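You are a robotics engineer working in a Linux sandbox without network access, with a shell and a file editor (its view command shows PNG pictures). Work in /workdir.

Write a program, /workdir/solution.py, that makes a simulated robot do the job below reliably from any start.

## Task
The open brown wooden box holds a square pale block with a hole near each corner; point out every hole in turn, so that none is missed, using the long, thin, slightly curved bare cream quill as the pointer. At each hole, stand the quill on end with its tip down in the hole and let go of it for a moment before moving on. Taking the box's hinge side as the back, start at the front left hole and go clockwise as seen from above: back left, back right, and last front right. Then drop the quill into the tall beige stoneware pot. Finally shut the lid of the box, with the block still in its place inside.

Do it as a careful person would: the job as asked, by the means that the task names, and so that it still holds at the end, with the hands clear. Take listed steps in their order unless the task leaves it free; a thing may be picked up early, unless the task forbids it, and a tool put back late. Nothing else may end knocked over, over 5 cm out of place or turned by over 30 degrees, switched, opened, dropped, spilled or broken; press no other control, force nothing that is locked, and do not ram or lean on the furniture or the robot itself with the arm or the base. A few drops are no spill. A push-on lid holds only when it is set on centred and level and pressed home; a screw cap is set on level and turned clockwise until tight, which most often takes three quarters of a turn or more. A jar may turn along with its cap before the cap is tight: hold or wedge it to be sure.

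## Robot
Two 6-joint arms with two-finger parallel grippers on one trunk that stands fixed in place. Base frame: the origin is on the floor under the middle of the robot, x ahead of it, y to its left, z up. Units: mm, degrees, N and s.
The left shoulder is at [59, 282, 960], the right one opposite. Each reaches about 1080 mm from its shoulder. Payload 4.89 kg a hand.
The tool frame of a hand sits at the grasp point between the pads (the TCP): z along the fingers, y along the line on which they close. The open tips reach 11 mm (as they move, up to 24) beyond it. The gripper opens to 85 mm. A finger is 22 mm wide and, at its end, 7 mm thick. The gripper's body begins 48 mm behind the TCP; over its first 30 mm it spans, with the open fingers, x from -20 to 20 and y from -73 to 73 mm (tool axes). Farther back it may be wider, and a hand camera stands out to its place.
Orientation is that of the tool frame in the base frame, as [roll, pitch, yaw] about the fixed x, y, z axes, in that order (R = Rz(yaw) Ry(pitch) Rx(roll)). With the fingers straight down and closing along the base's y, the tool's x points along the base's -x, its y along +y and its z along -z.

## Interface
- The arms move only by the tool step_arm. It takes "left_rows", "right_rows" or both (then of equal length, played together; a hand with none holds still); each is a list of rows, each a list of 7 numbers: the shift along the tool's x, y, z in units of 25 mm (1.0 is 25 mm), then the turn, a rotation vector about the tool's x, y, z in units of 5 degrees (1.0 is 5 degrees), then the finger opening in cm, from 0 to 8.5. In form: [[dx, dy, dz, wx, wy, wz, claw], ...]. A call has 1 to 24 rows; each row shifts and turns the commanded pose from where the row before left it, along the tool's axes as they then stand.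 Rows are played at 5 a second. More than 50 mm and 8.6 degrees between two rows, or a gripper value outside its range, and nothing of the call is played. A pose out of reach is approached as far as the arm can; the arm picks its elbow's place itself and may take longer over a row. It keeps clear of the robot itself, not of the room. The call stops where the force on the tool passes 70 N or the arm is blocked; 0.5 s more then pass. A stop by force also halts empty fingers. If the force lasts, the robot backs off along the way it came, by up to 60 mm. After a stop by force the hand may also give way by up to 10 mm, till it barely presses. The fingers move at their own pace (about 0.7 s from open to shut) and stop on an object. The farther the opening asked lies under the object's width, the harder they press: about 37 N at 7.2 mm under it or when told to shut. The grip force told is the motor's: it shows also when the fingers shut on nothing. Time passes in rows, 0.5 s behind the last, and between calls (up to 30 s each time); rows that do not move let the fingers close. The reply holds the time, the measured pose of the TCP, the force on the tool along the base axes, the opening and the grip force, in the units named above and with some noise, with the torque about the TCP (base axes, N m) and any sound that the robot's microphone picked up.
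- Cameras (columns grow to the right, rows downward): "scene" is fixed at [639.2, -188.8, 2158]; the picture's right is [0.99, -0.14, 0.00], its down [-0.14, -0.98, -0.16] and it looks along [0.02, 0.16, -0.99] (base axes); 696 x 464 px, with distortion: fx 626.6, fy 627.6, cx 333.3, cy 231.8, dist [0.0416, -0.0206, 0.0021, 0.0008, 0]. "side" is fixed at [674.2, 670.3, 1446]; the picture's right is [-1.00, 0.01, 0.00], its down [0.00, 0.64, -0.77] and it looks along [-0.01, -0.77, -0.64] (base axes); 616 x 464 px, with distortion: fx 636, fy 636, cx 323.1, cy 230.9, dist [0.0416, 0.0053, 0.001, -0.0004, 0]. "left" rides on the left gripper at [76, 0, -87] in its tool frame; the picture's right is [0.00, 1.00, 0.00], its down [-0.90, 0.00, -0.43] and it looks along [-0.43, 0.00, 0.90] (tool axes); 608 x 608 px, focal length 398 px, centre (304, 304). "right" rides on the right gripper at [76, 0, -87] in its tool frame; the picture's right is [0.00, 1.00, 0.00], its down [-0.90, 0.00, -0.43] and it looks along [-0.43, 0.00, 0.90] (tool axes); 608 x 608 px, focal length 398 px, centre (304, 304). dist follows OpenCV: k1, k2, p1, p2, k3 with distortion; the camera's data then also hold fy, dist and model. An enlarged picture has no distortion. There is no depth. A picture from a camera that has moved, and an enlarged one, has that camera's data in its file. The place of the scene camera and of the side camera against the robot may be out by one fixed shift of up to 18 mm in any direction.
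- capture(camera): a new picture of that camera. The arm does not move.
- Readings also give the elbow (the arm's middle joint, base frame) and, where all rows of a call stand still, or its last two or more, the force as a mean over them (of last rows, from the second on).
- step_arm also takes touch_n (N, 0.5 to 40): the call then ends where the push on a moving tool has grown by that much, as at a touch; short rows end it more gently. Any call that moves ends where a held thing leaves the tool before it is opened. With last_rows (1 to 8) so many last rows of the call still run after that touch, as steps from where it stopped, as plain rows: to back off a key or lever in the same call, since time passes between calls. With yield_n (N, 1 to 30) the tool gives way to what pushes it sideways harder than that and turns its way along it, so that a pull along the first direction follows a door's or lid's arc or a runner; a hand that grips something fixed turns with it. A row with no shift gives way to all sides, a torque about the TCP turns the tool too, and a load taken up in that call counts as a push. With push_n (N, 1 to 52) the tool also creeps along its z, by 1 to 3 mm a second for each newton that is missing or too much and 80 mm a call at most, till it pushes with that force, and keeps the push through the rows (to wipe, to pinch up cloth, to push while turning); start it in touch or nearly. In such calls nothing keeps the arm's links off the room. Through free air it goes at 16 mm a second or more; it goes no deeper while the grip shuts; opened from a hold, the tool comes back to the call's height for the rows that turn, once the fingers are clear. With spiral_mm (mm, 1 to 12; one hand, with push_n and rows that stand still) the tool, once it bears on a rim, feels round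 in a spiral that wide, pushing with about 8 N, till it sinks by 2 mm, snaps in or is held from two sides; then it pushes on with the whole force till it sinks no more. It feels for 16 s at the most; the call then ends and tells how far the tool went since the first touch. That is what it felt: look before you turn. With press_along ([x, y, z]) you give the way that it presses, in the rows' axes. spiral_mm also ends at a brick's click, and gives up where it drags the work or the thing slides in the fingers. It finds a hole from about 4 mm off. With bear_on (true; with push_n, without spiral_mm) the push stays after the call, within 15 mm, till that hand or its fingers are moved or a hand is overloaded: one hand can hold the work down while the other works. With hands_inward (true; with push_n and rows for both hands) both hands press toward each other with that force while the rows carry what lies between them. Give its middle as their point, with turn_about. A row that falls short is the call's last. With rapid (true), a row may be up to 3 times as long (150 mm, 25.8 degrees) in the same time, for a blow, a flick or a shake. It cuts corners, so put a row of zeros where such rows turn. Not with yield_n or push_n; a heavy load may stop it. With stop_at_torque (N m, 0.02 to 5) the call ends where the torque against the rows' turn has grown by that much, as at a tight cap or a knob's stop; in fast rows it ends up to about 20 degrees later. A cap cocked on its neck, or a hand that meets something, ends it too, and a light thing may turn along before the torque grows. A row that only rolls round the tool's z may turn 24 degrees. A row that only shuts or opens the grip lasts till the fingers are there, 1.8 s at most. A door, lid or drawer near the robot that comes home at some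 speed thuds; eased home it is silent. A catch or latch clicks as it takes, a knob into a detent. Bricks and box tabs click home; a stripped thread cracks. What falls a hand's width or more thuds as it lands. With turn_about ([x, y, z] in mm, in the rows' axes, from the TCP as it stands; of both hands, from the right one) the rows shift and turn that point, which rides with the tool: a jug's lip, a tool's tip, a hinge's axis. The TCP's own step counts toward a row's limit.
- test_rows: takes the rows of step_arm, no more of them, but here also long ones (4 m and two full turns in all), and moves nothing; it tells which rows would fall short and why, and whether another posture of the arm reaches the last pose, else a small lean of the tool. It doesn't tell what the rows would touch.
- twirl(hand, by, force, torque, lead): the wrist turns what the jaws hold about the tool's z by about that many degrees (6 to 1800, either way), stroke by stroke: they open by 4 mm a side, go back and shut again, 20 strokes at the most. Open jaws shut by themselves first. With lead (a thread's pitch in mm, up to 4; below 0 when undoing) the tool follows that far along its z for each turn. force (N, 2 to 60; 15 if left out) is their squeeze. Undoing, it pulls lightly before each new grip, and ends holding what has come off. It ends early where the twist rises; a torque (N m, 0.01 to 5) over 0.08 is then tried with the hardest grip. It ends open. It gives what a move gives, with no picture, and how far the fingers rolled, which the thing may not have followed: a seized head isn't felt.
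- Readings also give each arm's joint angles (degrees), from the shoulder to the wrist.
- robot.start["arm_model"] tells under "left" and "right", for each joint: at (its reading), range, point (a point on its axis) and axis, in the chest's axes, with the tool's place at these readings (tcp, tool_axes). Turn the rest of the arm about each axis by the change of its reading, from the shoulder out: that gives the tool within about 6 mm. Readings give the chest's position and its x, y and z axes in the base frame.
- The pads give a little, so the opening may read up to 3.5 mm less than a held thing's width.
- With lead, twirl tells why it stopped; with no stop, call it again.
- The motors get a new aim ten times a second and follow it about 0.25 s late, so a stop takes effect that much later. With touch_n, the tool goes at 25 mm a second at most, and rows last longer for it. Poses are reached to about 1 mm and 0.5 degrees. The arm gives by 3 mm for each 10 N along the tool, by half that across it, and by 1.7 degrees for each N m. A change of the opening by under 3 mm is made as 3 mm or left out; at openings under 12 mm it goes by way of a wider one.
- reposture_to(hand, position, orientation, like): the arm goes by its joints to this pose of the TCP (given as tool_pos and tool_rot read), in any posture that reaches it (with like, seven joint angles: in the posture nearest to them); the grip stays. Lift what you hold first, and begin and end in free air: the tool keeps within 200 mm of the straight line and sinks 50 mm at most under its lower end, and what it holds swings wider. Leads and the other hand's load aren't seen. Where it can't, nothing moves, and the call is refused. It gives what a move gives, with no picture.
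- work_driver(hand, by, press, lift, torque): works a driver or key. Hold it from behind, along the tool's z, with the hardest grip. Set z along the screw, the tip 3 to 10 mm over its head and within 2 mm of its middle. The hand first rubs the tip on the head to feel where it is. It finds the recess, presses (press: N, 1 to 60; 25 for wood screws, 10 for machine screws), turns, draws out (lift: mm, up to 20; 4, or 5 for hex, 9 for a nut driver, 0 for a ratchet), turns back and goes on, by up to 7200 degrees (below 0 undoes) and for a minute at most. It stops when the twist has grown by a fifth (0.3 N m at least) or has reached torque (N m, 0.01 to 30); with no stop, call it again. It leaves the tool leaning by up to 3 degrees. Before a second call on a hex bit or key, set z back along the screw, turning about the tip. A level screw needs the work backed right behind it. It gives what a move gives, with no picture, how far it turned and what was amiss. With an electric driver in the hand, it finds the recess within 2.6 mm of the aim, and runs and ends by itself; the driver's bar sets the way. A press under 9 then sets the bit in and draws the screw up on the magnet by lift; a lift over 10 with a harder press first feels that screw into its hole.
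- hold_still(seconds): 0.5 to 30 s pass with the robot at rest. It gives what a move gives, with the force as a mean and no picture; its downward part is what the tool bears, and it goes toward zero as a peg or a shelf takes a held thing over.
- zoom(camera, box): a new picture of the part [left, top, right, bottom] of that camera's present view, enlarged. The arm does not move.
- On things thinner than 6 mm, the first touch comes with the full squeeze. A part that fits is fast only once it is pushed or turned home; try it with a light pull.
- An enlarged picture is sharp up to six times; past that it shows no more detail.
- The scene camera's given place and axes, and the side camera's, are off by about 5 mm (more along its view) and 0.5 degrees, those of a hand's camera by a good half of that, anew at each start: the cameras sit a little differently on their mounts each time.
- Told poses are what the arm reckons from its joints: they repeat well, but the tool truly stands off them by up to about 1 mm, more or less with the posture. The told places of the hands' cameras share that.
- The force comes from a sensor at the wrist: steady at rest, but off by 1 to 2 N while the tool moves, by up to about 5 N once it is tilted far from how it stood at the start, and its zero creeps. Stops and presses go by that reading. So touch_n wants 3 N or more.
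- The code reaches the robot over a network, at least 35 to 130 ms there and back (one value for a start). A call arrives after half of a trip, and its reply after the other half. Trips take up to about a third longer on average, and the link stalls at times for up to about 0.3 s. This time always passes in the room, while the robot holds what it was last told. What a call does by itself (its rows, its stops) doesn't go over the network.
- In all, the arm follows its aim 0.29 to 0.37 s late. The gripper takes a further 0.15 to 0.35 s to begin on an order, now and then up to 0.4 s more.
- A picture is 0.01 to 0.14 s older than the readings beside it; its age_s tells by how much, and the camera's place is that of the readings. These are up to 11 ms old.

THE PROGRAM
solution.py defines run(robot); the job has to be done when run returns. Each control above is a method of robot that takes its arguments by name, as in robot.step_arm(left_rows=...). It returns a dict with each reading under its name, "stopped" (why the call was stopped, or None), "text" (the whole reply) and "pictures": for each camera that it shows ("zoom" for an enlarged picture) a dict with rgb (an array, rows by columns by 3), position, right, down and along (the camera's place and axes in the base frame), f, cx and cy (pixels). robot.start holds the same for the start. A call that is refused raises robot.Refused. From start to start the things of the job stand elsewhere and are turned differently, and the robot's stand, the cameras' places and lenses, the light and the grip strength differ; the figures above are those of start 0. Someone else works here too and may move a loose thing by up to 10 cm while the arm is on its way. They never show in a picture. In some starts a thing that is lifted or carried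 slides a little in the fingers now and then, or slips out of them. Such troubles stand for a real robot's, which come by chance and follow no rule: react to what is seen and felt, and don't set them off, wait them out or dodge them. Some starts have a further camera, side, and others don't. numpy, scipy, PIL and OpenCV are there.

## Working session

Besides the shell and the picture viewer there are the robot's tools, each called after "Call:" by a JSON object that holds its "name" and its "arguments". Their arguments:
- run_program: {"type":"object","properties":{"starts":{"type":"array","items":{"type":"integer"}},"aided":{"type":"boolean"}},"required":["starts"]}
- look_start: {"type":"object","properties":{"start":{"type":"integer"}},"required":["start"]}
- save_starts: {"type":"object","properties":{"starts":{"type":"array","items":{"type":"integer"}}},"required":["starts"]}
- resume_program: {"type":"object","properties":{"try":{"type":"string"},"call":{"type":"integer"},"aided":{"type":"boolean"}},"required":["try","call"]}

Start 0 reads:
t: 0.0
left_tool_pos: [483.9, 282.9, 1166.0]
left_tool_rot: [-180.0, 0.0, -180.0]
left_force: [0.0, 0.0, 0.0]
left_moment: [0.0, 0.0, 0.0]
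left_gripper_width: 85.2
left_grasp_force: 0.1
left_joint angles: [0.4, -9.0, 0.0, 94.8, 85.9, 90.0, 0.4]
left_elbow: [-6.0, 412.8, 1380.2]
right_tool_pos: [520.1, -208.9, 1174.4]
right_tool_rot: [-179.9, 0.0, -180.0]
right_force: [0.0, 0.0, 0.0]
right_moment: [0.0, 0.0, 0.0]
right_gripper_width: 85.2
right_grasp_force: 0.1
right_joint angles: [9.4, -0.3, 0.0, 85.7, 85.4, 90.1, 9.4]
right_elbow: [56.0, -412.9, 1385.0]
chest position: [-0.0, -0.1, 960.0]
chest axes: [[1.0, -0.0002, 0.0], [0.0002, 1.0, 0.0], [0.0, 0.0, 1.0]]
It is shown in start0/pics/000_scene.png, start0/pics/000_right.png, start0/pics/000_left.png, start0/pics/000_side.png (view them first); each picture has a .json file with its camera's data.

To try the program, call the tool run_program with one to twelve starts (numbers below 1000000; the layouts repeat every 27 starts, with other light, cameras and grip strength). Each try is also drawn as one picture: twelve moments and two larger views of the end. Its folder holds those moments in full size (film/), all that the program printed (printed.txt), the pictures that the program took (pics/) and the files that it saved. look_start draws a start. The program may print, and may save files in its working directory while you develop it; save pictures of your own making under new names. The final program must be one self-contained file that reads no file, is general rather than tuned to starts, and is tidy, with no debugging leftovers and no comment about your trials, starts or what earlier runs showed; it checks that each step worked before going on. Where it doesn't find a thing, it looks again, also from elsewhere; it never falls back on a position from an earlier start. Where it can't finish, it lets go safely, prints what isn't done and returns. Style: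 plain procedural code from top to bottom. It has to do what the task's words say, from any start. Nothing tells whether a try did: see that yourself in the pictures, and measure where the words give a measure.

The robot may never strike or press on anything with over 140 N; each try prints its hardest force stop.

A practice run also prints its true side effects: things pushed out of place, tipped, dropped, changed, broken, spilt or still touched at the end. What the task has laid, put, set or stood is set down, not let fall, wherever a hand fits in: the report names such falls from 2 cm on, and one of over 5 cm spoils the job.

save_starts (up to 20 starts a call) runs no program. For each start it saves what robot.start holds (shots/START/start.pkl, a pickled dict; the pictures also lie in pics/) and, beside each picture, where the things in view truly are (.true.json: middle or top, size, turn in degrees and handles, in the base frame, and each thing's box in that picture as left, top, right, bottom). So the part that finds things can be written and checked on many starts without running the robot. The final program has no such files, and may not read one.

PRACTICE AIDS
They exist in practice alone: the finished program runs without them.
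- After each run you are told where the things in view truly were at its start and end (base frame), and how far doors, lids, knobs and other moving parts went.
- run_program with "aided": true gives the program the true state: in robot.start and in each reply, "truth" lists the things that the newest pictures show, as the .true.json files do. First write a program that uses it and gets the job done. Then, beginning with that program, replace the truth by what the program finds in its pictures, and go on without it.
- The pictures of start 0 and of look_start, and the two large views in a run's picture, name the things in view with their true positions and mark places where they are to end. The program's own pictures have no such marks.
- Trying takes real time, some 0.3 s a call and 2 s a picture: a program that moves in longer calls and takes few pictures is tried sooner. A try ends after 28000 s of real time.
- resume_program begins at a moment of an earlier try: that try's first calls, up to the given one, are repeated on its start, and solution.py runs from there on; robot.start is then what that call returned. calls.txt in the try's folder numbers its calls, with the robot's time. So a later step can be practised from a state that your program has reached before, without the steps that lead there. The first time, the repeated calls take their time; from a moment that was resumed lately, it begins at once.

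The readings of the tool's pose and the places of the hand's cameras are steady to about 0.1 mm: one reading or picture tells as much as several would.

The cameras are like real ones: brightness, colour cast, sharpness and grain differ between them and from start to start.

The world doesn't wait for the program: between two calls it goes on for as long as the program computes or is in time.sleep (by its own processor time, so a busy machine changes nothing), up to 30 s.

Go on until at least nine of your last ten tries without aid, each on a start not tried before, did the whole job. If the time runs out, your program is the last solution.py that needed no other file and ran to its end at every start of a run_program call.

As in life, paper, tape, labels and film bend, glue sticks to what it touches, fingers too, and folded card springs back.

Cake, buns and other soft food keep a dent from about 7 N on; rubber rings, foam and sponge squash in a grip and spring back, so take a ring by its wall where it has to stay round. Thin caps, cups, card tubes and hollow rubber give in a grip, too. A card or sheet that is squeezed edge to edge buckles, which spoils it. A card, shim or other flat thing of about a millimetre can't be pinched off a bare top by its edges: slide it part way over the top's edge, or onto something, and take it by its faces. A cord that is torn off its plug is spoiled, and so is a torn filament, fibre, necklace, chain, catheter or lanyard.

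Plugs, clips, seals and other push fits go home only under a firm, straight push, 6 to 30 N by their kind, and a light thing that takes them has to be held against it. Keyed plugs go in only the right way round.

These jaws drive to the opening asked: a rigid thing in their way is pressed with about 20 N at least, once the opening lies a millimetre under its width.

```bash
cd /workdir; ls -laR . | head -50; for f in start0/pics/*.json; do echo $f; cat $f; echo; done; nproc; free -g; python3 -V; pip list 2>/dev/null
```

```text
.:
total 16
drwxr-xr-x  4 agent agent 4096 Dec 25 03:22 .
drwxr-xr-x 22 root  root  4096 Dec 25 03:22 ..
drwxr-xr-x  2 agent agent 4096 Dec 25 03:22 pics
drwxr-xr-x  3 agent agent 4096 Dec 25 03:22 start0

./pics:
total 8
drwxr-xr-x 2 agent agent 4096 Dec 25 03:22 .
drwxr-xr-x 4 agent agent 4096 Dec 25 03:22 ..

./start0:
total 12
drwxr-xr-x 3 agent agent 4096 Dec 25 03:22 .
drwxr-xr-x 4 agent agent 4096 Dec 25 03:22 ..
drwxr-xr-x 2 agent agent 4096 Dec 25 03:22 pics

./start0/pics:
total 1748
drwxr-xr-x 2 agent agent   4096 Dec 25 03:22 .
drwxr-xr-x 3 agent agent   4096 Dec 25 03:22 ..
-rw-r--r-- 1 agent agent    195 Jan  1  1970 000_left.json
-rw-r--r-- 1 agent agent 436880 Jan  1  1970 000_left.png
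-rw-r--r-- 1 agent agent    193 Jan  1  1970 000_right.json
-rw-r--r-- 1 agent agent 484372 Jan  1  1970 000_right.png
-rw-r--r-- 1 agent agent    275 Jan  1  1970 000_scene.json
-rw-r--r-- 1 agent agent 405461 Jan  1  1970 000_scene.png
-rw-r--r-- 1 agent agent    268 Jan  1  1970 000_side.json
-rw-r--r-- 1 agent agent 433559 Jan  1  1970 000_side.png
start0/pics/000_left.json
{"position": [408.3, 282.5, 1252.8], "right": [0.0004, 1.0, -0.0005], "down": [0.9022, -0.0003, 0.4313], "along": [0.4313, -0.0007, -0.9022], "f": 398.4, "cx": 304.0, "cy": 304.0, "age_s": 0.089}
start0/pics/000_right.json
{"position": [444.3, -209.0, 1262.3], "right": [0.0005, 1.0, -0.0015], "down": [0.902, 0.0002, 0.4319], "along": [0.4319, -0.0016, -0.902], "f": 398.4, "cx": 304.0, "cy": 304.0, "age_s": 0.099}
start0/pics/000_scene.json
{"position": [639.2, -188.8, 2158.0], "right": [0.9904, -0.1379, 0.0], "down": [-0.1362, -0.9776, -0.1604], "along": [0.0221, 0.1588, -0.9871], "f": 626.6, "cx": 333.3, "cy": 231.8, "fy": 627.6, "dist": [0.0416, -0.0206, 0.0021, 0.0008, 0], "model": "radial", "age_s": 0.082}
start0/pics/000_side.json
{"position": [674.2, 670.3, 1446.0], "right": [-1.0, 0.0073, 0.0], "down": [0.0047, 0.6416, -0.767], "along": [-0.0056, -0.767, -0.6416], "f": 636.0, "cx": 323.1, "cy": 230.9, "fy": 636.0, "dist": [0.0416, 0.0053, 0.001, -0.0004, 0], "model": "radial", "age_s": 0.095}
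2
               total        used        free      shared  buff/cache   available
Mem:               3           0           3           0           0           3
Swap:              0           0           0
Python 3.13.15
```

View /workdir/start0/pics/000_scene.png

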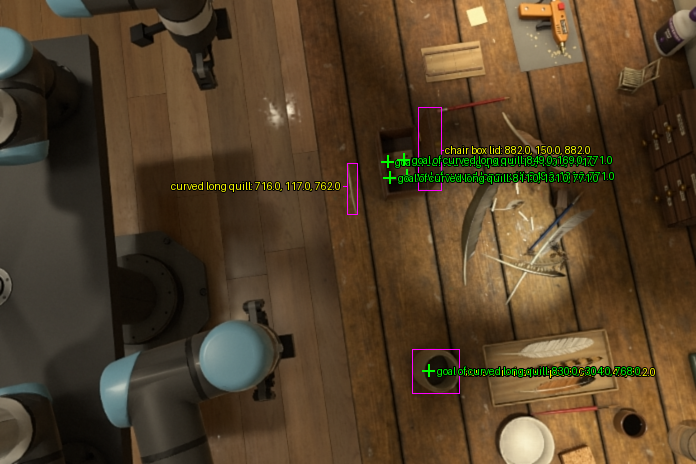

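View /workdir/start0/pics/000_side.png

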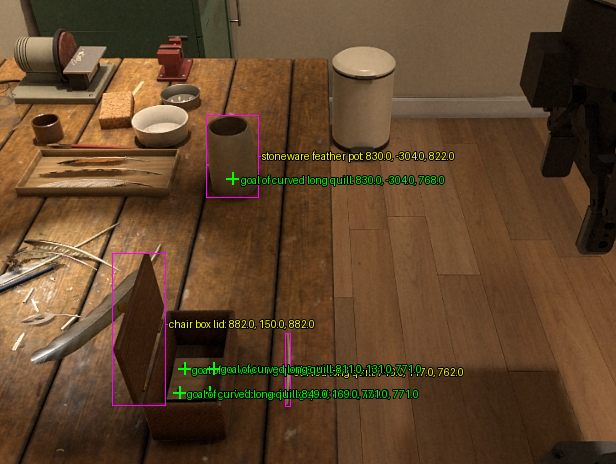

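View /workdir/start0/pics/000_left.png

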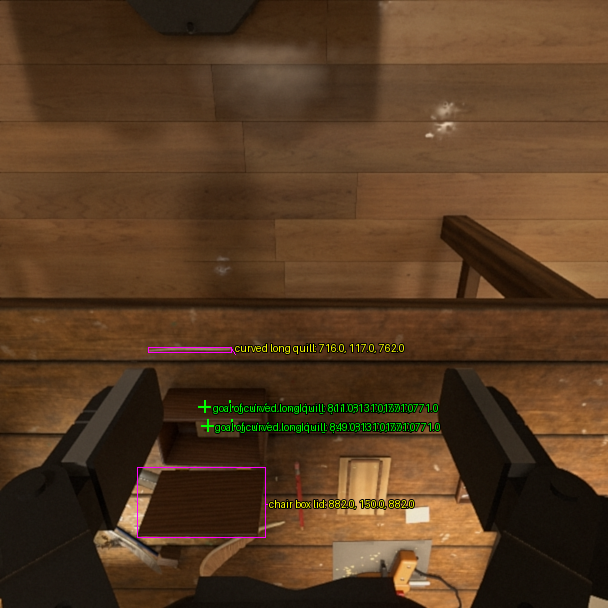

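View /workdir/start0/pics/000_right.png

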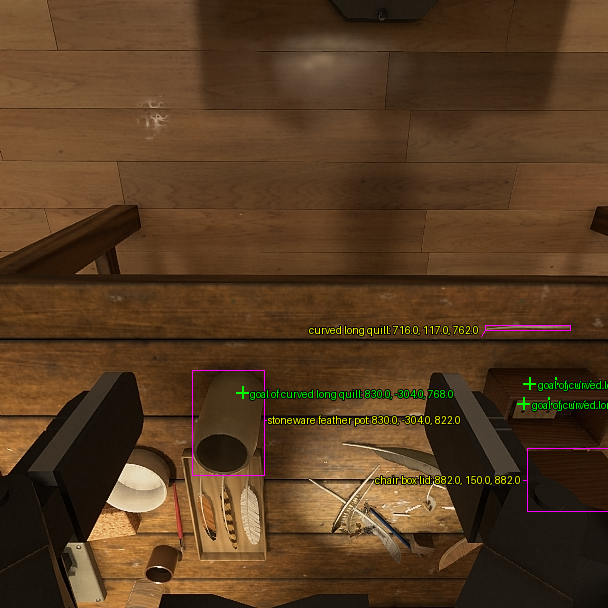

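Call:
{"name": "save_starts", "arguments": {"starts": [0,1,2,3,4,5,6,7,8,9,10,11,12,13,14,15,16,17,18,19]}}

```text
shots/0: start.pkl, pics/000_scene.true.json, pics/000_right.true.json, pics/000_left.true.json, pics/000_side.true.json
shots/1: start.pkl, pics/000_scene.true.json, pics/000_right.true.json, pics/000_left.true.json, pics/000_side.true.json
shots/2: start.pkl, pics/000_scene.true.json, pics/000_right.true.json, pics/000_left.true.json, pics/000_side.true.json
shots/3: start.pkl, pics/000_scene.true.json, pics/000_right.true.json, pics/000_left.true.json, pics/000_side.true.json
shots/4: start.pkl, pics/000_scene.true.json, pics/000_right.true.json, pics/000_left.true.json, pics/000_side.true.json
shots/5: start.pkl, pics/000_scene.true.json, pics/000_right.true.json, pics/000_left.true.json, pics/000_side.true.json
shots/6: start.pkl, pics/000_scene.true.json, pics/000_right.true.json, pics/000_left.true.json, pics/000_side.true.json
shots/7: start.pkl, pics/000_scene.true.json, pics/000_right.true.json, pics/000_left.true.json, pics/000_side.true.json
shots/8: start.pkl, pics/000_scene.true.json, pics/000_right.true.json, pics/000_left.true.json, pics/000_side.true.json
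shots/9: start.pkl, pics/000_scene.true.json, pics/000_right.true.json, pics/000_left.true.json, pics/000_side.true.json
shots/10: start.pkl, pics/000_scene.true.json, pics/000_right.true.json, pics/000_left.true.json, pics/000_side.true.json
shots/11: start.pkl, pics/000_scene.true.json, pics/000_right.true.json, pics/000_left.true.json, pics/000_side.true.json
shots/12: start.pkl, pics/000_scene.true.json, pics/000_right.true.json, pics/000_left.true.json, pics/000_side.true.json
shots/13: start.pkl, pics/000_scene.true.json, pics/000_right.true.json, pics/000_left.true.json, pics/000_side.true.json
shots/14: start.pkl, pics/000_scene.true.json, pics/000_right.true.json, pics/000_left.true.json, pics/000_side.true.json
shots/15: start.pkl, pics/000_scene.true.json, pics/000_right.true.json, pics/000_left.true.json, pics/000_side.true.json
shots/16: start.pkl, pics/000_scene.true.json, pics/000_right.true.json, pics/000_left.true.json, pics/000_side.true.json
shots/17: start.pkl, pics/000_scene.true.json, pics/000_right.true.json, pics/000_left.true.json, pics/000_side.true.json
shots/18: start.pkl, pics/000_scene.true.json, pics/000_right.true.json, pics/000_left.true.json, pics/000_side.true.json
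shots/19: start.pkl, pics/000_scene.true.json, pics/000_right.true.json, pics/000_left.true.json, pics/000_side.true.json
```

```bash
cd /workdir; ls -R shots/0; for f in shots/0/pics/*.true.json; do echo $f; cat $f; echo; done; python3 -c "
import pickle
d=pickle.load(open('shots/0/start.pkl','rb'))
for k,v in d.items():
    if k=='pictures':
        for c,p in v.items(): print(c,{a:(b if a!='rgb' else b.shape) for a,b in p.items()})
    else: print(k,repr(v))
import numpy,scipy,cv2,PIL;print(numpy.__version__,scipy.__version__,cv2.__version__,PIL.__version__)
"
```

```text
shots/0:
pics
start.pkl

shots/0/pics:
000_left.json
000_left.png
000_left.true.json
000_right.json
000_right.png
000_right.true.json
000_scene.json
000_scene.png
000_scene.true.json
000_side.json
000_side.png
000_side.true.json
shots/0/pics/000_left.true.json
{"time_s": 0.0, "things": [{"name": "curved long quill", "centre": [716.0, 117.0, 762.0], "size": [120.0, 8.0, 4.0], "yaw": -86.0, "tilt": 0, "foot_top_z": [760.0, 764.0], "box": [148, 347, 231, 352]}, {"name": "first jig hole", "top": [811.0, 169.0, 771.0], "size": [6.0, 6.0], "yaw": -90.0}, {"name": "third jig hole", "top": [849.0, 169.0, 771.0], "size": [6.0, 6.0], "yaw": -90.0}, {"name": "fourth jig hole", "top": [849.0, 131.0, 771.0], "size": [6.0, 6.0], "yaw": -90.0}, {"name": "second jig hole", "top": [811.0, 131.0, 771.0], "size": [6.0, 6.0], "yaw": -90.0}, {"name": "stoneware feather pot", "centre": [830.0, -304.0, 822.0], "size": [84.0, 84.0, 125.0], "yaw": -6.0, "tilt": 0, "foot_top_z": [760.0, 885.0]}, {"name": "chair box lid", "centre": [882.0, 150.0, 882.0], "handles": [[897.0, 150.0, 913.0]], "moves": "turns", "axis": [0.0, 1.0, 0.0], "pivot": [877.0, 150.0, 831.0], "now": 92.1, "shut_open": [0.0, 105.0], "box": [137, 467, 265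, 537]}]}
shots/0/pics/000_right.true.json
{"time_s": 0.0, "things": [{"name": "curved long quill", "centre": [716.0, 117.0, 762.0], "size": [120.0, 8.0, 4.0], "yaw": -86.0, "tilt": 0, "foot_top_z": [760.0, 764.0], "box": [485, 325, 570, 330]}, {"name": "first jig hole", "top": [811.0, 169.0, 771.0], "size": [6.0, 6.0], "yaw": -90.0}, {"name": "third jig hole", "top": [849.0, 169.0, 771.0], "size": [6.0, 6.0], "yaw": -90.0}, {"name": "fourth jig hole", "top": [849.0, 131.0, 771.0], "size": [6.0, 6.0], "yaw": -90.0}, {"name": "second jig hole", "top": [811.0, 131.0, 771.0], "size": [6.0, 6.0], "yaw": -90.0}, {"name": "stoneware feather pot", "centre": [830.0, -304.0, 822.0], "size": [84.0, 84.0, 125.0], "yaw": -6.0, "tilt": 0, "foot_top_z": [760.0, 885.0], "box": [192, 370, 264, 475]}, {"name": "chair box lid", "centre": [882.0, 150.0, 882.0], "handles": [[897.0, 150.0, 913.0]], "moves": "turns", "axis": [0.0, 1.0, 0.0], "pivot": [877.0, 150.0, 831.0], "now": 92.1, "shut_open": [0.0, 105.0], "box": [527, 448, 608, 511]}]}
shots/0/pics/000_scene.true.json
{"time_s": 0.0, "things": [{"name": "curved long quill", "centre": [716.0, 117.0, 762.0], "size": [120.0, 8.0, 4.0], "yaw": -86.0, "tilt": 0, "foot_top_z": [760.0, 764.0], "box": [347, 163, 357, 214]}, {"name": "first jig hole", "top": [811.0, 169.0, 771.0], "size": [6.0, 6.0], "yaw": -90.0}, {"name": "third jig hole", "top": [849.0, 169.0, 771.0], "size": [6.0, 6.0], "yaw": -90.0}, {"name": "fourth jig hole", "top": [849.0, 131.0, 771.0], "size": [6.0, 6.0], "yaw": -90.0}, {"name": "second jig hole", "top": [811.0, 131.0, 771.0], "size": [6.0, 6.0], "yaw": -90.0}, {"name": "stoneware feather pot", "centre": [830.0, -304.0, 822.0], "size": [84.0, 84.0, 125.0], "yaw": -6.0, "tilt": 0, "foot_top_z": [760.0, 885.0], "box": [412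, 349, 459, 393]}, {"name": "chair box lid", "centre": [882.0, 150.0, 882.0], "handles": [[897.0, 150.0, 913.0]], "moves": "turns", "axis": [0.0, 1.0, 0.0], "pivot": [877.0, 150.0, 831.0], "now": 92.1, "shut_open": [0.0, 105.0], "box": [418, 107, 441, 190]}]}
shots/0/pics/000_side.true.json
{"time_s": 0.0, "things": [{"name": "curved long quill", "centre": [716.0, 117.0, 762.0], "size": [120.0, 8.0, 4.0], "yaw": -86.0, "tilt": 0, "foot_top_z": [760.0, 764.0], "box": [285, 333, 290, 406]}, {"name": "first jig hole", "top": [811.0, 169.0, 771.0], "size": [6.0, 6.0], "yaw": -90.0}, {"name": "third jig hole", "top": [849.0, 169.0, 771.0], "size": [6.0, 6.0], "yaw": -90.0}, {"name": "fourth jig hole", "top": [849.0, 131.0, 771.0], "size": [6.0, 6.0], "yaw": -90.0}, {"name": "second jig hole", "top": [811.0, 131.0, 771.0], "size": [6.0, 6.0], "yaw": -90.0}, {"name": "stoneware feather pot", "centre": [830.0, -304.0, 822.0], "size": [84.0, 84.0, 125.0], "yaw": -6.0, "tilt": 0, "foot_top_z": [760.0, 885.0], "box": [206, 115, 258, 197]}, {"name": "chair box lid", "centre": [882.0, 150.0, 882.0], "handles": [[897.0, 150.0, 913.0]], "moves": "turns", "axis": [0.0, 1.0, 0.0], "pivot": [877.0, 150.0, 831.0], "now": 92.1, "shut_open": [0.0, 105.0], "box": [112, 253, 165, 405]}]}
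stopped None
text 't: 0.0\nleft_tool_pos: [483.9, 282.9, 1166.0]\nleft_tool_rot: [-180.0, 0.0, -180.0]\nleft_force: [0.0, 0.0, 0.0]\nleft_moment: [0.0, 0.0, 0.0]\nleft_gripper_width: 85.2\nleft_grasp_force: 0.1\nleft_joint angles: [0.4, -9.0, 0.0, 94.8, 85.9, 90.0, 0.4]\nleft_elbow: [-6.0, 412.8, 1380.2]\nright_tool_pos: [520.1, -208.9, 1174.4]\nright_tool_rot: [-179.9, 0.0, -180.0]\nright_force: [0.0, 0.0, 0.0]\nright_moment: [0.0, 0.0, 0.0]\nright_gripper_width: 85.2\nright_grasp_force: 0.1\nright_joint angles: [9.4, -0.3, 0.0, 85.7, 85.4, 90.1, 9.4]\nright_elbow: [56.0, -412.9, 1385.0]\nchest position: [-0.0, -0.1, 960.0]\nchest axes: [[1.0, -0.0002, 0.0], [0.0002, 1.0, 0.0], [0.0, 0.0, 1.0]]'
t 0.0
left_tool_pos [483.9, 282.9, 1166.0]
left_tool_rot [-180.0, 0.0, -180.0]
left_force [0.0, 0.0, 0.0]
left_moment [0.0, 0.0, 0.0]
left_gripper_width 85.2
left_grasp_force 0.1
left_joint angles [0.4, -9.0, 0.0, 94.8, 85.9, 90.0, 0.4]
left_elbow [-6.0, 412.8, 1380.2]
right_tool_pos [520.1, -208.9, 1174.4]
right_tool_rot [-179.9, 0.0, -180.0]
right_force [0.0, 0.0, 0.0]
right_moment [0.0, 0.0, 0.0]
right_gripper_width 85.2
right_grasp_force 0.1
right_joint angles [9.4, -0.3, 0.0, 85.7, 85.4, 90.1, 9.4]
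right_elbow [56.0, -412.9, 1385.0]
chest position [-0.0, -0.1, 960.0]
chest axes [[1.0, -0.0002, 0.0], [0.0002, 1.0, 0.0], [0.0, 0.0, 1.0]]
scene {'position': array([ 639.2, -188.8, 2158. ]), 'right': array([ 0.9904, -0.1379,  0.    ]), 'down': array([-0.1362, -0.9776, -0.1604]), 'along': array([ 0.0221,  0.1588, -0.9871]), 'f': 626.6, 'cx': 333.3, 'cy': 231.8, 'fy': 627.6, 'dist': array([ 0.0416, -0.0206,  0.0021,  0.0008,  0.    ]), 'model': 'radial', 'age_s': 0.082, 'rgb': (464, 696, 3)}
right {'position': array([ 444.3, -209. , 1262.3]), 'right': array([ 5.0e-04,  1.0e+00, -1.5e-03]), 'down': array([9.020e-01, 2.000e-04, 4.319e-01]), 'along': array([ 0.4319, -0.0016, -0.902 ]), 'f': 398.4, 'cx': 304.0, 'cy': 304.0, 'age_s': 0.099, 'rgb': (608, 608, 3)}
left {'position': array([ 408.3,  282.5, 1252.8]), 'right': array([ 4.e-04,  1.e+00, -5.e-04]), 'down': array([ 9.022e-01, -3.000e-04,  4.313e-01]), 'along': array([ 4.313e-01, -7.000e-04, -9.022e-01]), 'f': 398.4, 'cx': 304.0, 'cy': 304.0, 'age_s': 0.089, 'rgb': (608, 608, 3)}
side {'position': array([ 674.2,  670.3, 1446. ]), 'right': array([-1.    ,  0.0073,  0.    ]), 'down': array([ 0.0047,  0.6416, -0.767 ]), 'along': array([-0.0056, -0.767 , -0.6416]), 'f': 636.0, 'cx': 323.1, 'cy': 230.9, 'fy': 636.0, 'dist': array([ 0.0416,  0.0053,  0.001 , -0.0004,  0.    ]), 'model': 'radial', 'age_s': 0.095, 'rgb': (464, 616, 3)}
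arm_model {'left': {'at': [0.41, -8.97, 0.0, 94.85, 85.88, 89.98, 0.38], 'range': [[-170.0, 170.0], [-95.0, 112.0], [0.0, 0.0], [2.0, 164.0], [-66.0, 273.0], [-170.0, 170.0], [-175.0, 175.0]], 'point': [[60.0, 420.0, 0.0], [59.0, 282.0, 0.0], [59.0, 282.0, 0.0], [-6.3, 413.5, 419.8], [384.6, 410.7, 448.0], [383.7, 283.7, 448.0], [483.8, 283.0, 348.0]], 'axis': [[0.0, 0.0, -1.0], [0.0071, 1.0, 0.0], [0.0, 0.0, 0.0], [0.0071, 1.0, 0.0], [-0.0071, -1.0, 0.0], [1.0, -0.0071, 0.0001], [-0.0001, 0.0003, 1.0]], 'slides': [False, False, False, False, False, False, False], 'tcp': [483.8, 282.9, 206.0], 'tool_axes': [[-1.0, 0.0004, -0.0001], [0.0004, 1.0, -0.0003], [0.0001, -0.0003, -1.0]]}, 'right': {'at': [9.36, -0.32, 0.0, 85.73, 85.44, 90.07, 9.38], 'range': [[-170.0, 170.0], [-95.0, 112.0], [0.0, 0.0], [2.0, 164.0], [-66.0, 273.0], [-170.0, 170.0], [-175.0, 175.0]], 'point': [[60.0, -420.0, 0.0], [37.6, -283.8, 0.0], [37.6, -283.8, 0.0], [56.5, -413.5, 425.0], [442.1, -350.0, 456.4], [421.4, -224.6, 456.4], [520.1, -208.5, 356.4]], 'axis': [[0.0, 0.0, 1.0], [-0.1626, 0.9867, 0.0], [0.0, 0.0, 0.0], [-0.1626, 0.9867, 0.0], [0.1626, -0.9867, 0.0], [-0.9867, -0.1626, -0.0006], [0.0008, -0.0011, -1.0]], 'slides': [False, False, False, False, False, False, False], 'tcp': [520.3, -208.6, 214.4], 'tool_axes': [[-1.0, 0.0004, -0.0008], [0.0004, 1.0, -0.0011], [0.0008, -0.0011, -1.0]]}}
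2.3.5 1.16.1 4.12.0 12.3.0
```

Call:
{"name": "save_starts", "arguments": {"starts": [20,21,22,23,24,25,26,27,28,29,30,31,32,33,34,35,36,37,38,39]}}

```text
shots/20: start.pkl, pics/000_scene.true.json, pics/000_right.true.json, pics/000_left.true.json, pics/000_side.true.json
shots/21: start.pkl, pics/000_scene.true.json, pics/000_right.true.json, pics/000_left.true.json, pics/000_side.true.json
shots/22: start.pkl, pics/000_scene.true.json, pics/000_right.true.json, pics/000_left.true.json, pics/000_side.true.json
shots/23: start.pkl, pics/000_scene.true.json, pics/000_right.true.json, pics/000_left.true.json, pics/000_side.true.json
shots/24: start.pkl, pics/000_scene.true.json, pics/000_right.true.json, pics/000_left.true.json, pics/000_side.true.json
shots/25: start.pkl, pics/000_scene.true.json, pics/000_right.true.json, pics/000_left.true.json, pics/000_side.true.json
shots/26: start.pkl, pics/000_scene.true.json, pics/000_right.true.json, pics/000_left.true.json, pics/000_side.true.json
shots/27: start.pkl, pics/000_scene.true.json, pics/000_right.true.json, pics/000_left.true.json, pics/000_side.true.json
shots/28: start.pkl, pics/000_scene.true.json, pics/000_right.true.json, pics/000_left.true.json, pics/000_side.true.json
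shots/29: start.pkl, pics/000_scene.true.json, pics/000_right.true.json, pics/000_left.true.json, pics/000_side.true.json
shots/30: start.pkl, pics/000_scene.true.json, pics/000_right.true.json, pics/000_left.true.json, pics/000_side.true.json
shots/31: start.pkl, pics/000_scene.true.json, pics/000_right.true.json, pics/000_left.true.json, pics/000_side.true.json
shots/32: start.pkl, pics/000_scene.true.json, pics/000_right.true.json, pics/000_left.true.json, pics/000_side.true.json
shots/33: start.pkl, pics/000_scene.true.json, pics/000_right.true.json, pics/000_left.true.json, pics/000_side.true.json
shots/34: start.pkl, pics/000_scene.true.json, pics/000_right.true.json, pics/000_left.true.json, pics/000_side.true.json
shots/35: start.pkl, pics/000_scene.true.json, pics/000_right.true.json, pics/000_left.true.json, pics/000_side.true.json
shots/36: start.pkl, pics/000_scene.true.json, pics/000_right.true.json, pics/000_left.true.json, pics/000_side.true.json
shots/37: start.pkl, pics/000_scene.true.json, pics/000_right.true.json, pics/000_left.true.json, pics/000_side.true.json
shots/38: start.pkl, pics/000_scene.true.json, pics/000_right.true.json, pics/000_left.true.json, pics/000_side.true.json
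shots/39: start.pkl, pics/000_scene.true.json, pics/000_right.true.json, pics/000_left.true.json, pics/000_side.true.json
```

```bash
cd /workdir; cat > summ.py <<'E'
import pickle,json,glob,sys,os
for s in sorted(int(os.path.basename(p)) for p in glob.glob('shots/*')):
    d=pickle.load(open(f'shots/{s}/start.pkl','rb'))
    T={}
    for f in glob.glob(f'shots/{s}/pics/*.true.json'):
        for t in json.load(open(f))['things']: T[t['name']]=t
    q=T.get('curved long quill',{});p=T.get('stoneware feather pot',{});l=T.get('chair box lid',{})
    print(s,'side' in d['pictures'],'Q',q.get('centre'),q.get('size'),q.get('yaw'),'P',p.get('centre'),p.get('size'),'L',l.get('pivot'),l.get('axis'),l.get('now'),'H',T.get('first jig hole',{}).get('top'),[k for k in T if k not in('curved long quill','stoneware feather pot','chair box lid') and 'jig' not in k])
E
python3 summ.py
```

```text
0 True Q [716.0, 117.0, 762.0] [120.0, 8.0, 4.0] -86.0 P [830.0, -304.0, 822.0] [84.0, 84.0, 125.0] L [877.0, 150.0, 831.0] [0.0, 1.0, 0.0] 92.1 H [811.0, 169.0, 771.0] []
1 True Q [807.0, 91.0, 762.0] [120.0, 8.0, 4.0] -81.0 P [778.0, -77.0, 822.0] [84.0, 84.0, 125.0] L [877.0, 250.0, 831.0] [0.0, 1.0, 0.0] 92.1 H [811.0, 269.0, 771.0] []
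2 True Q [731.0, 15.0, 762.0] [120.0, 8.0, 4.0] -76.0 P [811.0, -158.0, 822.0] [84.0, 84.0, 125.0] L [927.0, 200.0, 831.0] [0.0, 1.0, 0.0] 92.1 H [861.0, 219.0, 771.0] []
3 True Q [770.0, -152.0, 762.0] [120.0, 8.0, 4.0] -180.0 P [799.0, -315.0, 822.0] [84.0, 84.0, 125.0] L [827.0, 150.0, 831.0] [0.0, 1.0, 0.0] 92.1 H [761.0, 169.0, 771.0] []
4 True Q [839.0, -55.0, 762.0] [120.0, 8.0, 4.0] 37.0 P [695.0, -189.0, 822.0] [84.0, 84.0, 125.0] L [877.0, 200.0, 831.0] [0.0, 1.0, 0.0] 92.1 H [811.0, 219.0, 771.0] []
5 True Q [682.0, 106.0, 762.0] [120.0, 8.0, 4.0] 26.0 P [775.0, -81.0, 822.0] [84.0, 84.0, 125.0] L [827.0, 250.0, 831.0] [0.0, 1.0, 0.0] 92.1 H [761.0, 269.0, 771.0] []
6 True Q [723.0, -129.0, 762.0] [120.0, 8.0, 4.0] -98.0 P [917.0, -386.0, 822.0] [84.0, 84.0, 125.0] L [927.0, 200.0, 831.0] [0.0, 1.0, 0.0] 92.1 H [861.0, 219.0, 771.0] []
7 True Q [702.0, -178.0, 762.0] [120.0, 8.0, 4.0] -136.0 P [749.0, -331.0, 822.0] [84.0, 84.0, 125.0] L [877.0, 200.0, 831.0] [0.0, 1.0, 0.0] 92.1 H [811.0, 219.0, 771.0] ['wooden chair box']
8 True Q [890.0, -144.0, 762.0] [120.0, 8.0, 4.0] 79.0 P [864.0, -334.0, 822.0] [84.0, 84.0, 125.0] L [877.0, 250.0, 831.0] [0.0, 1.0, 0.0] 92.1 H [811.0, 269.0, 771.0] []
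9 True Q [744.0, -121.0, 762.0] [120.0, 8.0, 4.0] -159.0 P [663.0, -214.0, 822.0] [84.0, 84.0, 125.0] L [827.0, 200.0, 831.0] [0.0, 1.0, 0.0] 92.1 H [761.0, 219.0, 771.0] []
10 True Q [732.0, -13.0, 762.0] [120.0, 8.0, 4.0] 121.0 P [793.0, -282.0, 822.0] [84.0, 84.0, 125.0] L [877.0, 150.0, 831.0] [0.0, 1.0, 0.0] 92.1 H [811.0, 169.0, 771.0] []
11 True Q [680.0, -1.0, 762.0] [120.0, 8.0, 4.0] -162.0 P [713.0, -175.0, 822.0] [84.0, 84.0, 125.0] L [827.0, 150.0, 831.0] [0.0, 1.0, 0.0] 92.1 H [761.0, 169.0, 771.0] []
12 True Q [743.0, 23.0, 762.0] [120.0, 8.0, 4.0] -166.0 P [784.0, -150.0, 822.0] [84.0, 84.0, 125.0] L [927.0, 250.0, 831.0] [0.0, 1.0, 0.0] 92.1 H [861.0, 269.0, 771.0] []
13 True Q [778.0, 14.0, 762.0] [120.0, 8.0, 4.0] -34.0 P [796.0, -381.0, 822.0] [84.0, 84.0, 125.0] L [927.0, 200.0, 831.0] [0.0, 1.0, 0.0] 92.1 H [861.0, 219.0, 771.0] []
14 True Q [794.0, -111.0, 762.0] [120.0, 8.0, 4.0] -130.0 P [806.0, -448.0, 822.0] [84.0, 84.0, 125.0] L [827.0, 150.0, 831.0] [0.0, 1.0, 0.0] 92.1 H [761.0, 169.0, 771.0] ['wooden chair box']
15 True Q [712.0, 139.0, 762.0] [120.0, 8.0, 4.0] 29.0 P [785.0, -69.0, 822.0] [84.0, 84.0, 125.0] L [877.0, 150.0, 831.0] [0.0, 1.0, 0.0] 92.1 H [811.0, 169.0, 771.0] []
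16 True Q [721.0, 16.0, 762.0] [120.0, 8.0, 4.0] 84.0 P [720.0, -250.0, 822.0] [84.0, 84.0, 125.0] L [827.0, 200.0, 831.0] [0.0, 1.0, 0.0] 92.1 H [761.0, 219.0, 771.0] []
17 True Q [638.0, -176.0, 762.0] [120.0, 8.0, 4.0] 78.0 P [751.0, 44.0, 822.0] [84.0, 84.0, 125.0] L [827.0, 200.0, 831.0] [0.0, 1.0, 0.0] 92.1 H [761.0, 219.0, 771.0] []
18 True Q [782.0, 6.0, 762.0] [120.0, 8.0, 4.0] -59.0 P [705.0, -292.0, 822.0] [84.0, 84.0, 125.0] L [877.0, 150.0, 831.0] [0.0, 1.0, 0.0] 92.1 H [811.0, 169.0, 771.0] []
19 True Q [725.0, 125.0, 762.0] [120.0, 8.0, 4.0] -58.0 P [854.0, -283.0, 822.0] [84.0, 84.0, 125.0] L [877.0, 200.0, 831.0] [0.0, 1.0, 0.0] 92.1 H [811.0, 219.0, 771.0] []
20 True Q [760.0, -193.0, 762.0] [120.0, 8.0, 4.0] 79.0 P [821.0, -373.0, 822.0] [84.0, 84.0, 125.0] L [877.0, 200.0, 831.0] [0.0, 1.0, 0.0] 92.1 H [811.0, 219.0, 771.0] []
21 True Q [762.0, -15.0, 762.0] [120.0, 8.0, 4.0] -150.0 P [836.0, -124.0, 822.0] [84.0, 84.0, 125.0] L [877.0, 200.0, 831.0] [0.0, 1.0, 0.0] 92.1 H [811.0, 219.0, 771.0] ['wooden chair box']
22 True Q [798.0, -100.0, 762.0] [120.0, 8.0, 4.0] 160.0 P [766.0, -12.0, 822.0] [84.0, 84.0, 125.0] L [877.0, 150.0, 831.0] [0.0, 1.0, 0.0] 92.1 H [811.0, 169.0, 771.0] []
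23 True Q [712.0, 99.0, 762.0] [120.0, 8.0, 4.0] -55.0 P [785.0, -356.0, 822.0] [84.0, 84.0, 125.0] L [877.0, 200.0, 831.0] [0.0, 1.0, 0.0] 92.1 H [811.0, 219.0, 771.0] []
24 True Q [701.0, 72.0, 762.0] [120.0, 8.0, 4.0] 54.0 P [809.0, -336.0, 822.0] [84.0, 84.0, 125.0] L [877.0, 200.0, 831.0] [0.0, 1.0, 0.0] 92.1 H [811.0, 219.0, 771.0] []
25 True Q [689.0, -204.0, 762.0] [120.0, 8.0, 4.0] -173.0 P [675.0, -120.0, 822.0] [84.0, 84.0, 125.0] L [827.0, 200.0, 831.0] [0.0, 1.0, 0.0] 92.1 H [761.0, 219.0, 771.0] ['wooden chair box']
26 True Q [831.0, -66.0, 762.0] [120.0, 8.0, 4.0] -121.0 P [698.0, 42.0, 822.0] [84.0, 84.0, 125.0] L [877.0, 250.0, 831.0] [0.0, 1.0, 0.0] 92.1 H [811.0, 269.0, 771.0] ['wooden chair box']
27 True Q [716.0, 117.0, 762.0] [120.0, 8.0, 4.0] -86.0 P [830.0, -304.0, 822.0] [84.0, 84.0, 125.0] L [877.0, 150.0, 831.0] [0.0, 1.0, 0.0] 92.1 H [811.0, 169.0, 771.0] []
28 True Q [807.0, 91.0, 762.0] [120.0, 8.0, 4.0] -81.0 P [778.0, -77.0, 822.0] [84.0, 84.0, 125.0] L [877.0, 250.0, 831.0] [0.0, 1.0, 0.0] 92.1 H [811.0, 269.0, 771.0] []
29 True Q [731.0, 15.0, 762.0] [120.0, 8.0, 4.0] -76.0 P [811.0, -158.0, 822.0] [84.0, 84.0, 125.0] L [927.0, 200.0, 831.0] [0.0, 1.0, 0.0] 92.1 H [861.0, 219.0, 771.0] []
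30 True Q [770.0, -152.0, 762.0] [120.0, 8.0, 4.0] -180.0 P [799.0, -315.0, 822.0] [84.0, 84.0, 125.0] L [827.0, 150.0, 831.0] [0.0, 1.0, 0.0] 92.1 H [761.0, 169.0, 771.0] []
31 True Q [839.0, -55.0, 762.0] [120.0, 8.0, 4.0] 37.0 P [695.0, -189.0, 822.0] [84.0, 84.0, 125.0] L [877.0, 200.0, 831.0] [0.0, 1.0, 0.0] 92.1 H [811.0, 219.0, 771.0] ['wooden chair box']
32 True Q [682.0, 106.0, 762.0] [120.0, 8.0, 4.0] 26.0 P [775.0, -81.0, 822.0] [84.0, 84.0, 125.0] L [827.0, 250.0, 831.0] [0.0, 1.0, 0.0] 92.1 H [761.0, 269.0, 771.0] []
33 True Q [723.0, -129.0, 762.0] [120.0, 8.0, 4.0] -98.0 P [917.0, -386.0, 822.0] [84.0, 84.0, 125.0] L [927.0, 200.0, 831.0] [0.0, 1.0, 0.0] 92.1 H [861.0, 219.0, 771.0] []
34 True Q [702.0, -178.0, 762.0] [120.0, 8.0, 4.0] -136.0 P [749.0, -331.0, 822.0] [84.0, 84.0, 125.0] L [877.0, 200.0, 831.0] [0.0, 1.0, 0.0] 92.1 H [811.0, 219.0, 771.0] []
35 True Q [890.0, -144.0, 762.0] [120.0, 8.0, 4.0] 79.0 P [864.0, -334.0, 822.0] [84.0, 84.0, 125.0] L [877.0, 250.0, 831.0] [0.0, 1.0, 0.0] 92.1 H [811.0, 269.0, 771.0] []
36 True Q [744.0, -121.0, 762.0] [120.0, 8.0, 4.0] -159.0 P [663.0, -214.0, 822.0] [84.0, 84.0, 125.0] L [827.0, 200.0, 831.0] [0.0, 1.0, 0.0] 92.1 H [761.0, 219.0, 771.0] ['wooden chair box']
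37 True Q [732.0, -13.0, 762.0] [120.0, 8.0, 4.0] 121.0 P [793.0, -282.0, 822.0] [84.0, 84.0, 125.0] L [877.0, 150.0, 831.0] [0.0, 1.0, 0.0] 92.1 H [811.0, 169.0, 771.0] []
38 True Q [680.0, -1.0, 762.0] [120.0, 8.0, 4.0] -162.0 P [713.0, -175.0, 822.0] [84.0, 84.0, 125.0] L [827.0, 150.0, 831.0] [0.0, 1.0, 0.0] 92.1 H [761.0, 169.0, 771.0] ['wooden chair box']
39 True Q [743.0, 23.0, 762.0] [120.0, 8.0, 4.0] -166.0 P [784.0, -150.0, 822.0] [84.0, 84.0, 125.0] L [927.0, 250.0, 831.0] [0.0, 1.0, 0.0] 92.1 H [861.0, 269.0, 771.0] []
```

```bash
cd /workdir; grep -h -o '{"name": "wooden chair box"[^}]*}' shots/*/pics/*.true.json | head; python3 - <<'E'
import pickle,cv2,numpy as np
ims=[]
for s in range(12):
    d=pickle.load(open(f'shots/{s}/start.pkl','rb'))
    p=d['pictures']['scene']
    print(s,p['position'],p['right'],p['along'],p['f'],p['rgb'].shape, d['pictures']['side']['position'],d['left_tool_pos'],d['right_tool_pos'],d['chest position'],d['pictures']['left']['rgb'].shape,d['pictures']['left']['f'])
    ims.append(cv2.resize(p['rgb'][:,:,::-1],(696,464)))
cv2.imwrite('/tmp/a.png',np.vstack([np.hstack(ims[i*2:i*2+2]) for i in range(3)]))
cv2.imwrite('/tmp/b.png',np.vstack([np.hstack(ims[6+i*2:6+i*2+2]) for i in range(3)]))
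E
```

```text
{"name": "wooden chair box", "centre": [780.0, 150.0, 795.0], "size": [150.0, 90.0, 70.0], "yaw": -90.0, "tilt": 0, "foot_top_z": [760.0, 830.0], "box": [165, 322, 294, 408]}
{"name": "wooden chair box", "centre": [780.0, 150.0, 795.0], "size": [150.0, 90.0, 70.0], "yaw": -90.0, "tilt": 0, "foot_top_z": [760.0, 830.0], "box": [481, 345, 608, 435]}
{"name": "wooden chair box", "centre": [780.0, 150.0, 795.0], "size": [150.0, 90.0, 70.0], "yaw": -90.0, "tilt": 0, "foot_top_z": [760.0, 830.0], "box": [270, 347, 348, 456]}
{"name": "wooden chair box", "centre": [780.0, 150.0, 795.0], "size": [150.0, 90.0, 70.0], "yaw": -90.0, "tilt": 0, "foot_top_z": [760.0, 830.0], "box": [248, 301, 309, 401]}
{"name": "wooden chair box", "centre": [830.0, 200.0, 795.0], "size": [150.0, 90.0, 70.0], "yaw": -90.0, "tilt": 0, "foot_top_z": [760.0, 830.0], "box": [152, 354, 284, 448]}
{"name": "wooden chair box", "centre": [830.0, 200.0, 795.0], "size": [150.0, 90.0, 70.0], "yaw": -90.0, "tilt": 0, "foot_top_z": [760.0, 830.0], "box": [442, 388, 568, 463]}
{"name": "wooden chair box", "centre": [830.0, 200.0, 795.0], "size": [150.0, 90.0, 70.0], "yaw": -90.0, "tilt": 0, "foot_top_z": [760.0, 830.0], "box": [284, 319, 367, 407]}
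{"name": "wooden chair box", "centre": [830.0, 200.0, 795.0], "size": [150.0, 90.0, 70.0], "yaw": -90.0, "tilt": 0, "foot_top_z": [760.0, 830.0], "box": [313, 193, 391, 294]}
{"name": "wooden chair box", "centre": [780.0, 200.0, 795.0], "size": [150.0, 90.0, 70.0], "yaw": -90.0, "tilt": 0, "foot_top_z": [760.0, 830.0], "box": [20, 324, 189, 421]}
{"name": "wooden chair box", "centre": [780.0, 200.0, 795.0], "size": [150.0, 90.0, 70.0], "yaw": -90.0, "tilt": 0, "foot_top_z": [760.0, 830.0], "box": [474, 365, 578, 442]}
0 [ 639.2 -188.8 2158. ] [ 0.9904 -0.1379  0.    ] [ 0.0221  0.1588 -0.9871] 626.6 (464, 696, 3) [ 674.2  670.3 1446. ] [483.9, 282.9, 1166.0] [520.1, -208.9, 1174.4] [-0.0, -0.1, 960.0] (608, 608, 3) 398.4
1 [ 733.9   25.4 1772.5] [0.6083 0.7937 0.    ] [-0.1447  0.1109 -0.9832] 463.4 (464, 696, 3) [ 828.1 -621.  1859. ] [508.3, 345.6, 1187.4] [460.8, -113.6, 1188.1] [0.1, -0.0, 960.0] (608, 608, 3) 398.4
2 [ 764.3  154.7 1750.3] [-0.4974  0.8675  0.    ] [-0.1002 -0.0574 -0.9933] 414.7 (464, 696, 3) [ 771.4 -617.4 1873.8] [544.7, 357.7, 1103.7] [538.9, -153.7, 1171.6] [0.1, 0.2, 959.9] (608, 608, 3) 398.4
3 [ 575.8  -69.5 1823.8] [ 0.0176 -0.9998  0.    ] [ 0.1382  0.0024 -0.9904] 626.6 (464, 696, 3) [ 648.7  673.6 1479.4] [552.0, 335.5, 1181.6] [541.9, -143.9, 1126.7] [-0.0, -0.1, 960.0] (608, 608, 3) 398.4
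4 [ 787.4  198.8 1781.1] [-0.8381  0.5456  0.    ] [-0.133  -0.2042 -0.9699] 528.3 (464, 696, 3) [1003.9 -484.5 1547.6] [479.8, 288.9, 1197.7] [465.5, -90.1, 1154.7] [0.1, -0.1, 960.1] (608, 608, 3) 398.4
5 [ 734.6  -22.2 1715.9] [0.9983 0.0576 0.    ] [-0.0083  0.1438 -0.9896] 604.4 (464, 696, 3) [ 832.2  550.6 1578.1] [542.8, 385.3, 1164.1] [467.9, -78.9, 1133.9] [0.1, 0.1, 960.0] (608, 608, 3) 398.4
6 [ 813.4  -72.2 1849.2] [0.4433 0.8964 0.    ] [-0.0716  0.0354 -0.9968] 423.1 (464, 696, 3) [ 880.4  719.  1890.2] [572.9, 272.6, 1171.3] [456.6, -127.1, 1187.0] [0.0, 0.2, 960.0] (608, 608, 3) 398.4
7 [ 900.4  -21.1 1745.7] [0.1021 0.9948 0.    ] [-0.3386  0.0348 -0.9403] 575.3 (464, 696, 3) [ 690.2  501.5 1574.1] [634.1, 309.1, 1120.9] [452.3, -143.1, 1191.5] [-0.0, 0.1, 960.2] (608, 608, 3) 398.4
8 [ 610.3 -196.8 1833.3] [ 0.7368 -0.6761  0.    ] [ 0.2238  0.2439 -0.9436] 555.2 (464, 696, 3) [ 806.8  586.3 1584.6] [519.7, 330.4, 1163.6] [456.5, -129.5, 1205.0] [0.0, 0.0, 960.0] (608, 608, 3) 398.4
9 [ 736.8   26.1 1788.8] [0.5316 0.847  0.    ] [-0.1596  0.1002 -0.9821] 535.1 (464, 696, 3) [ 840.9  720.3 1413. ] [508.6, 354.2, 1157.3] [552.6, -95.3, 1112.6] [-0.1, -0.0, 959.9] (608, 608, 3) 398.4
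10 [ 615.1  -76.  1773.6] [ 0.8054 -0.5927  0.    ] [ 0.123   0.1672 -0.9782] 562.1 (464, 696, 3) [ 735.5  599.8 1456.1] [502.8, 247.4, 1127.5] [534.4, -170.1, 1159.3] [0.1, 0.0, 959.9] (608, 608, 3) 398.4
11 [ 713.1   40.9 1730.4] [0.5424 0.8401 0.    ] [-0.0677  0.0437 -0.9967] 441.9 (464, 696, 3) [ 792.4  684.1 1364.1] [507.0, 320.4, 1113.9] [523.6, -200.0, 1149.0] [0.2, -0.0, 960.0] (608, 608, 3) 398.4
```

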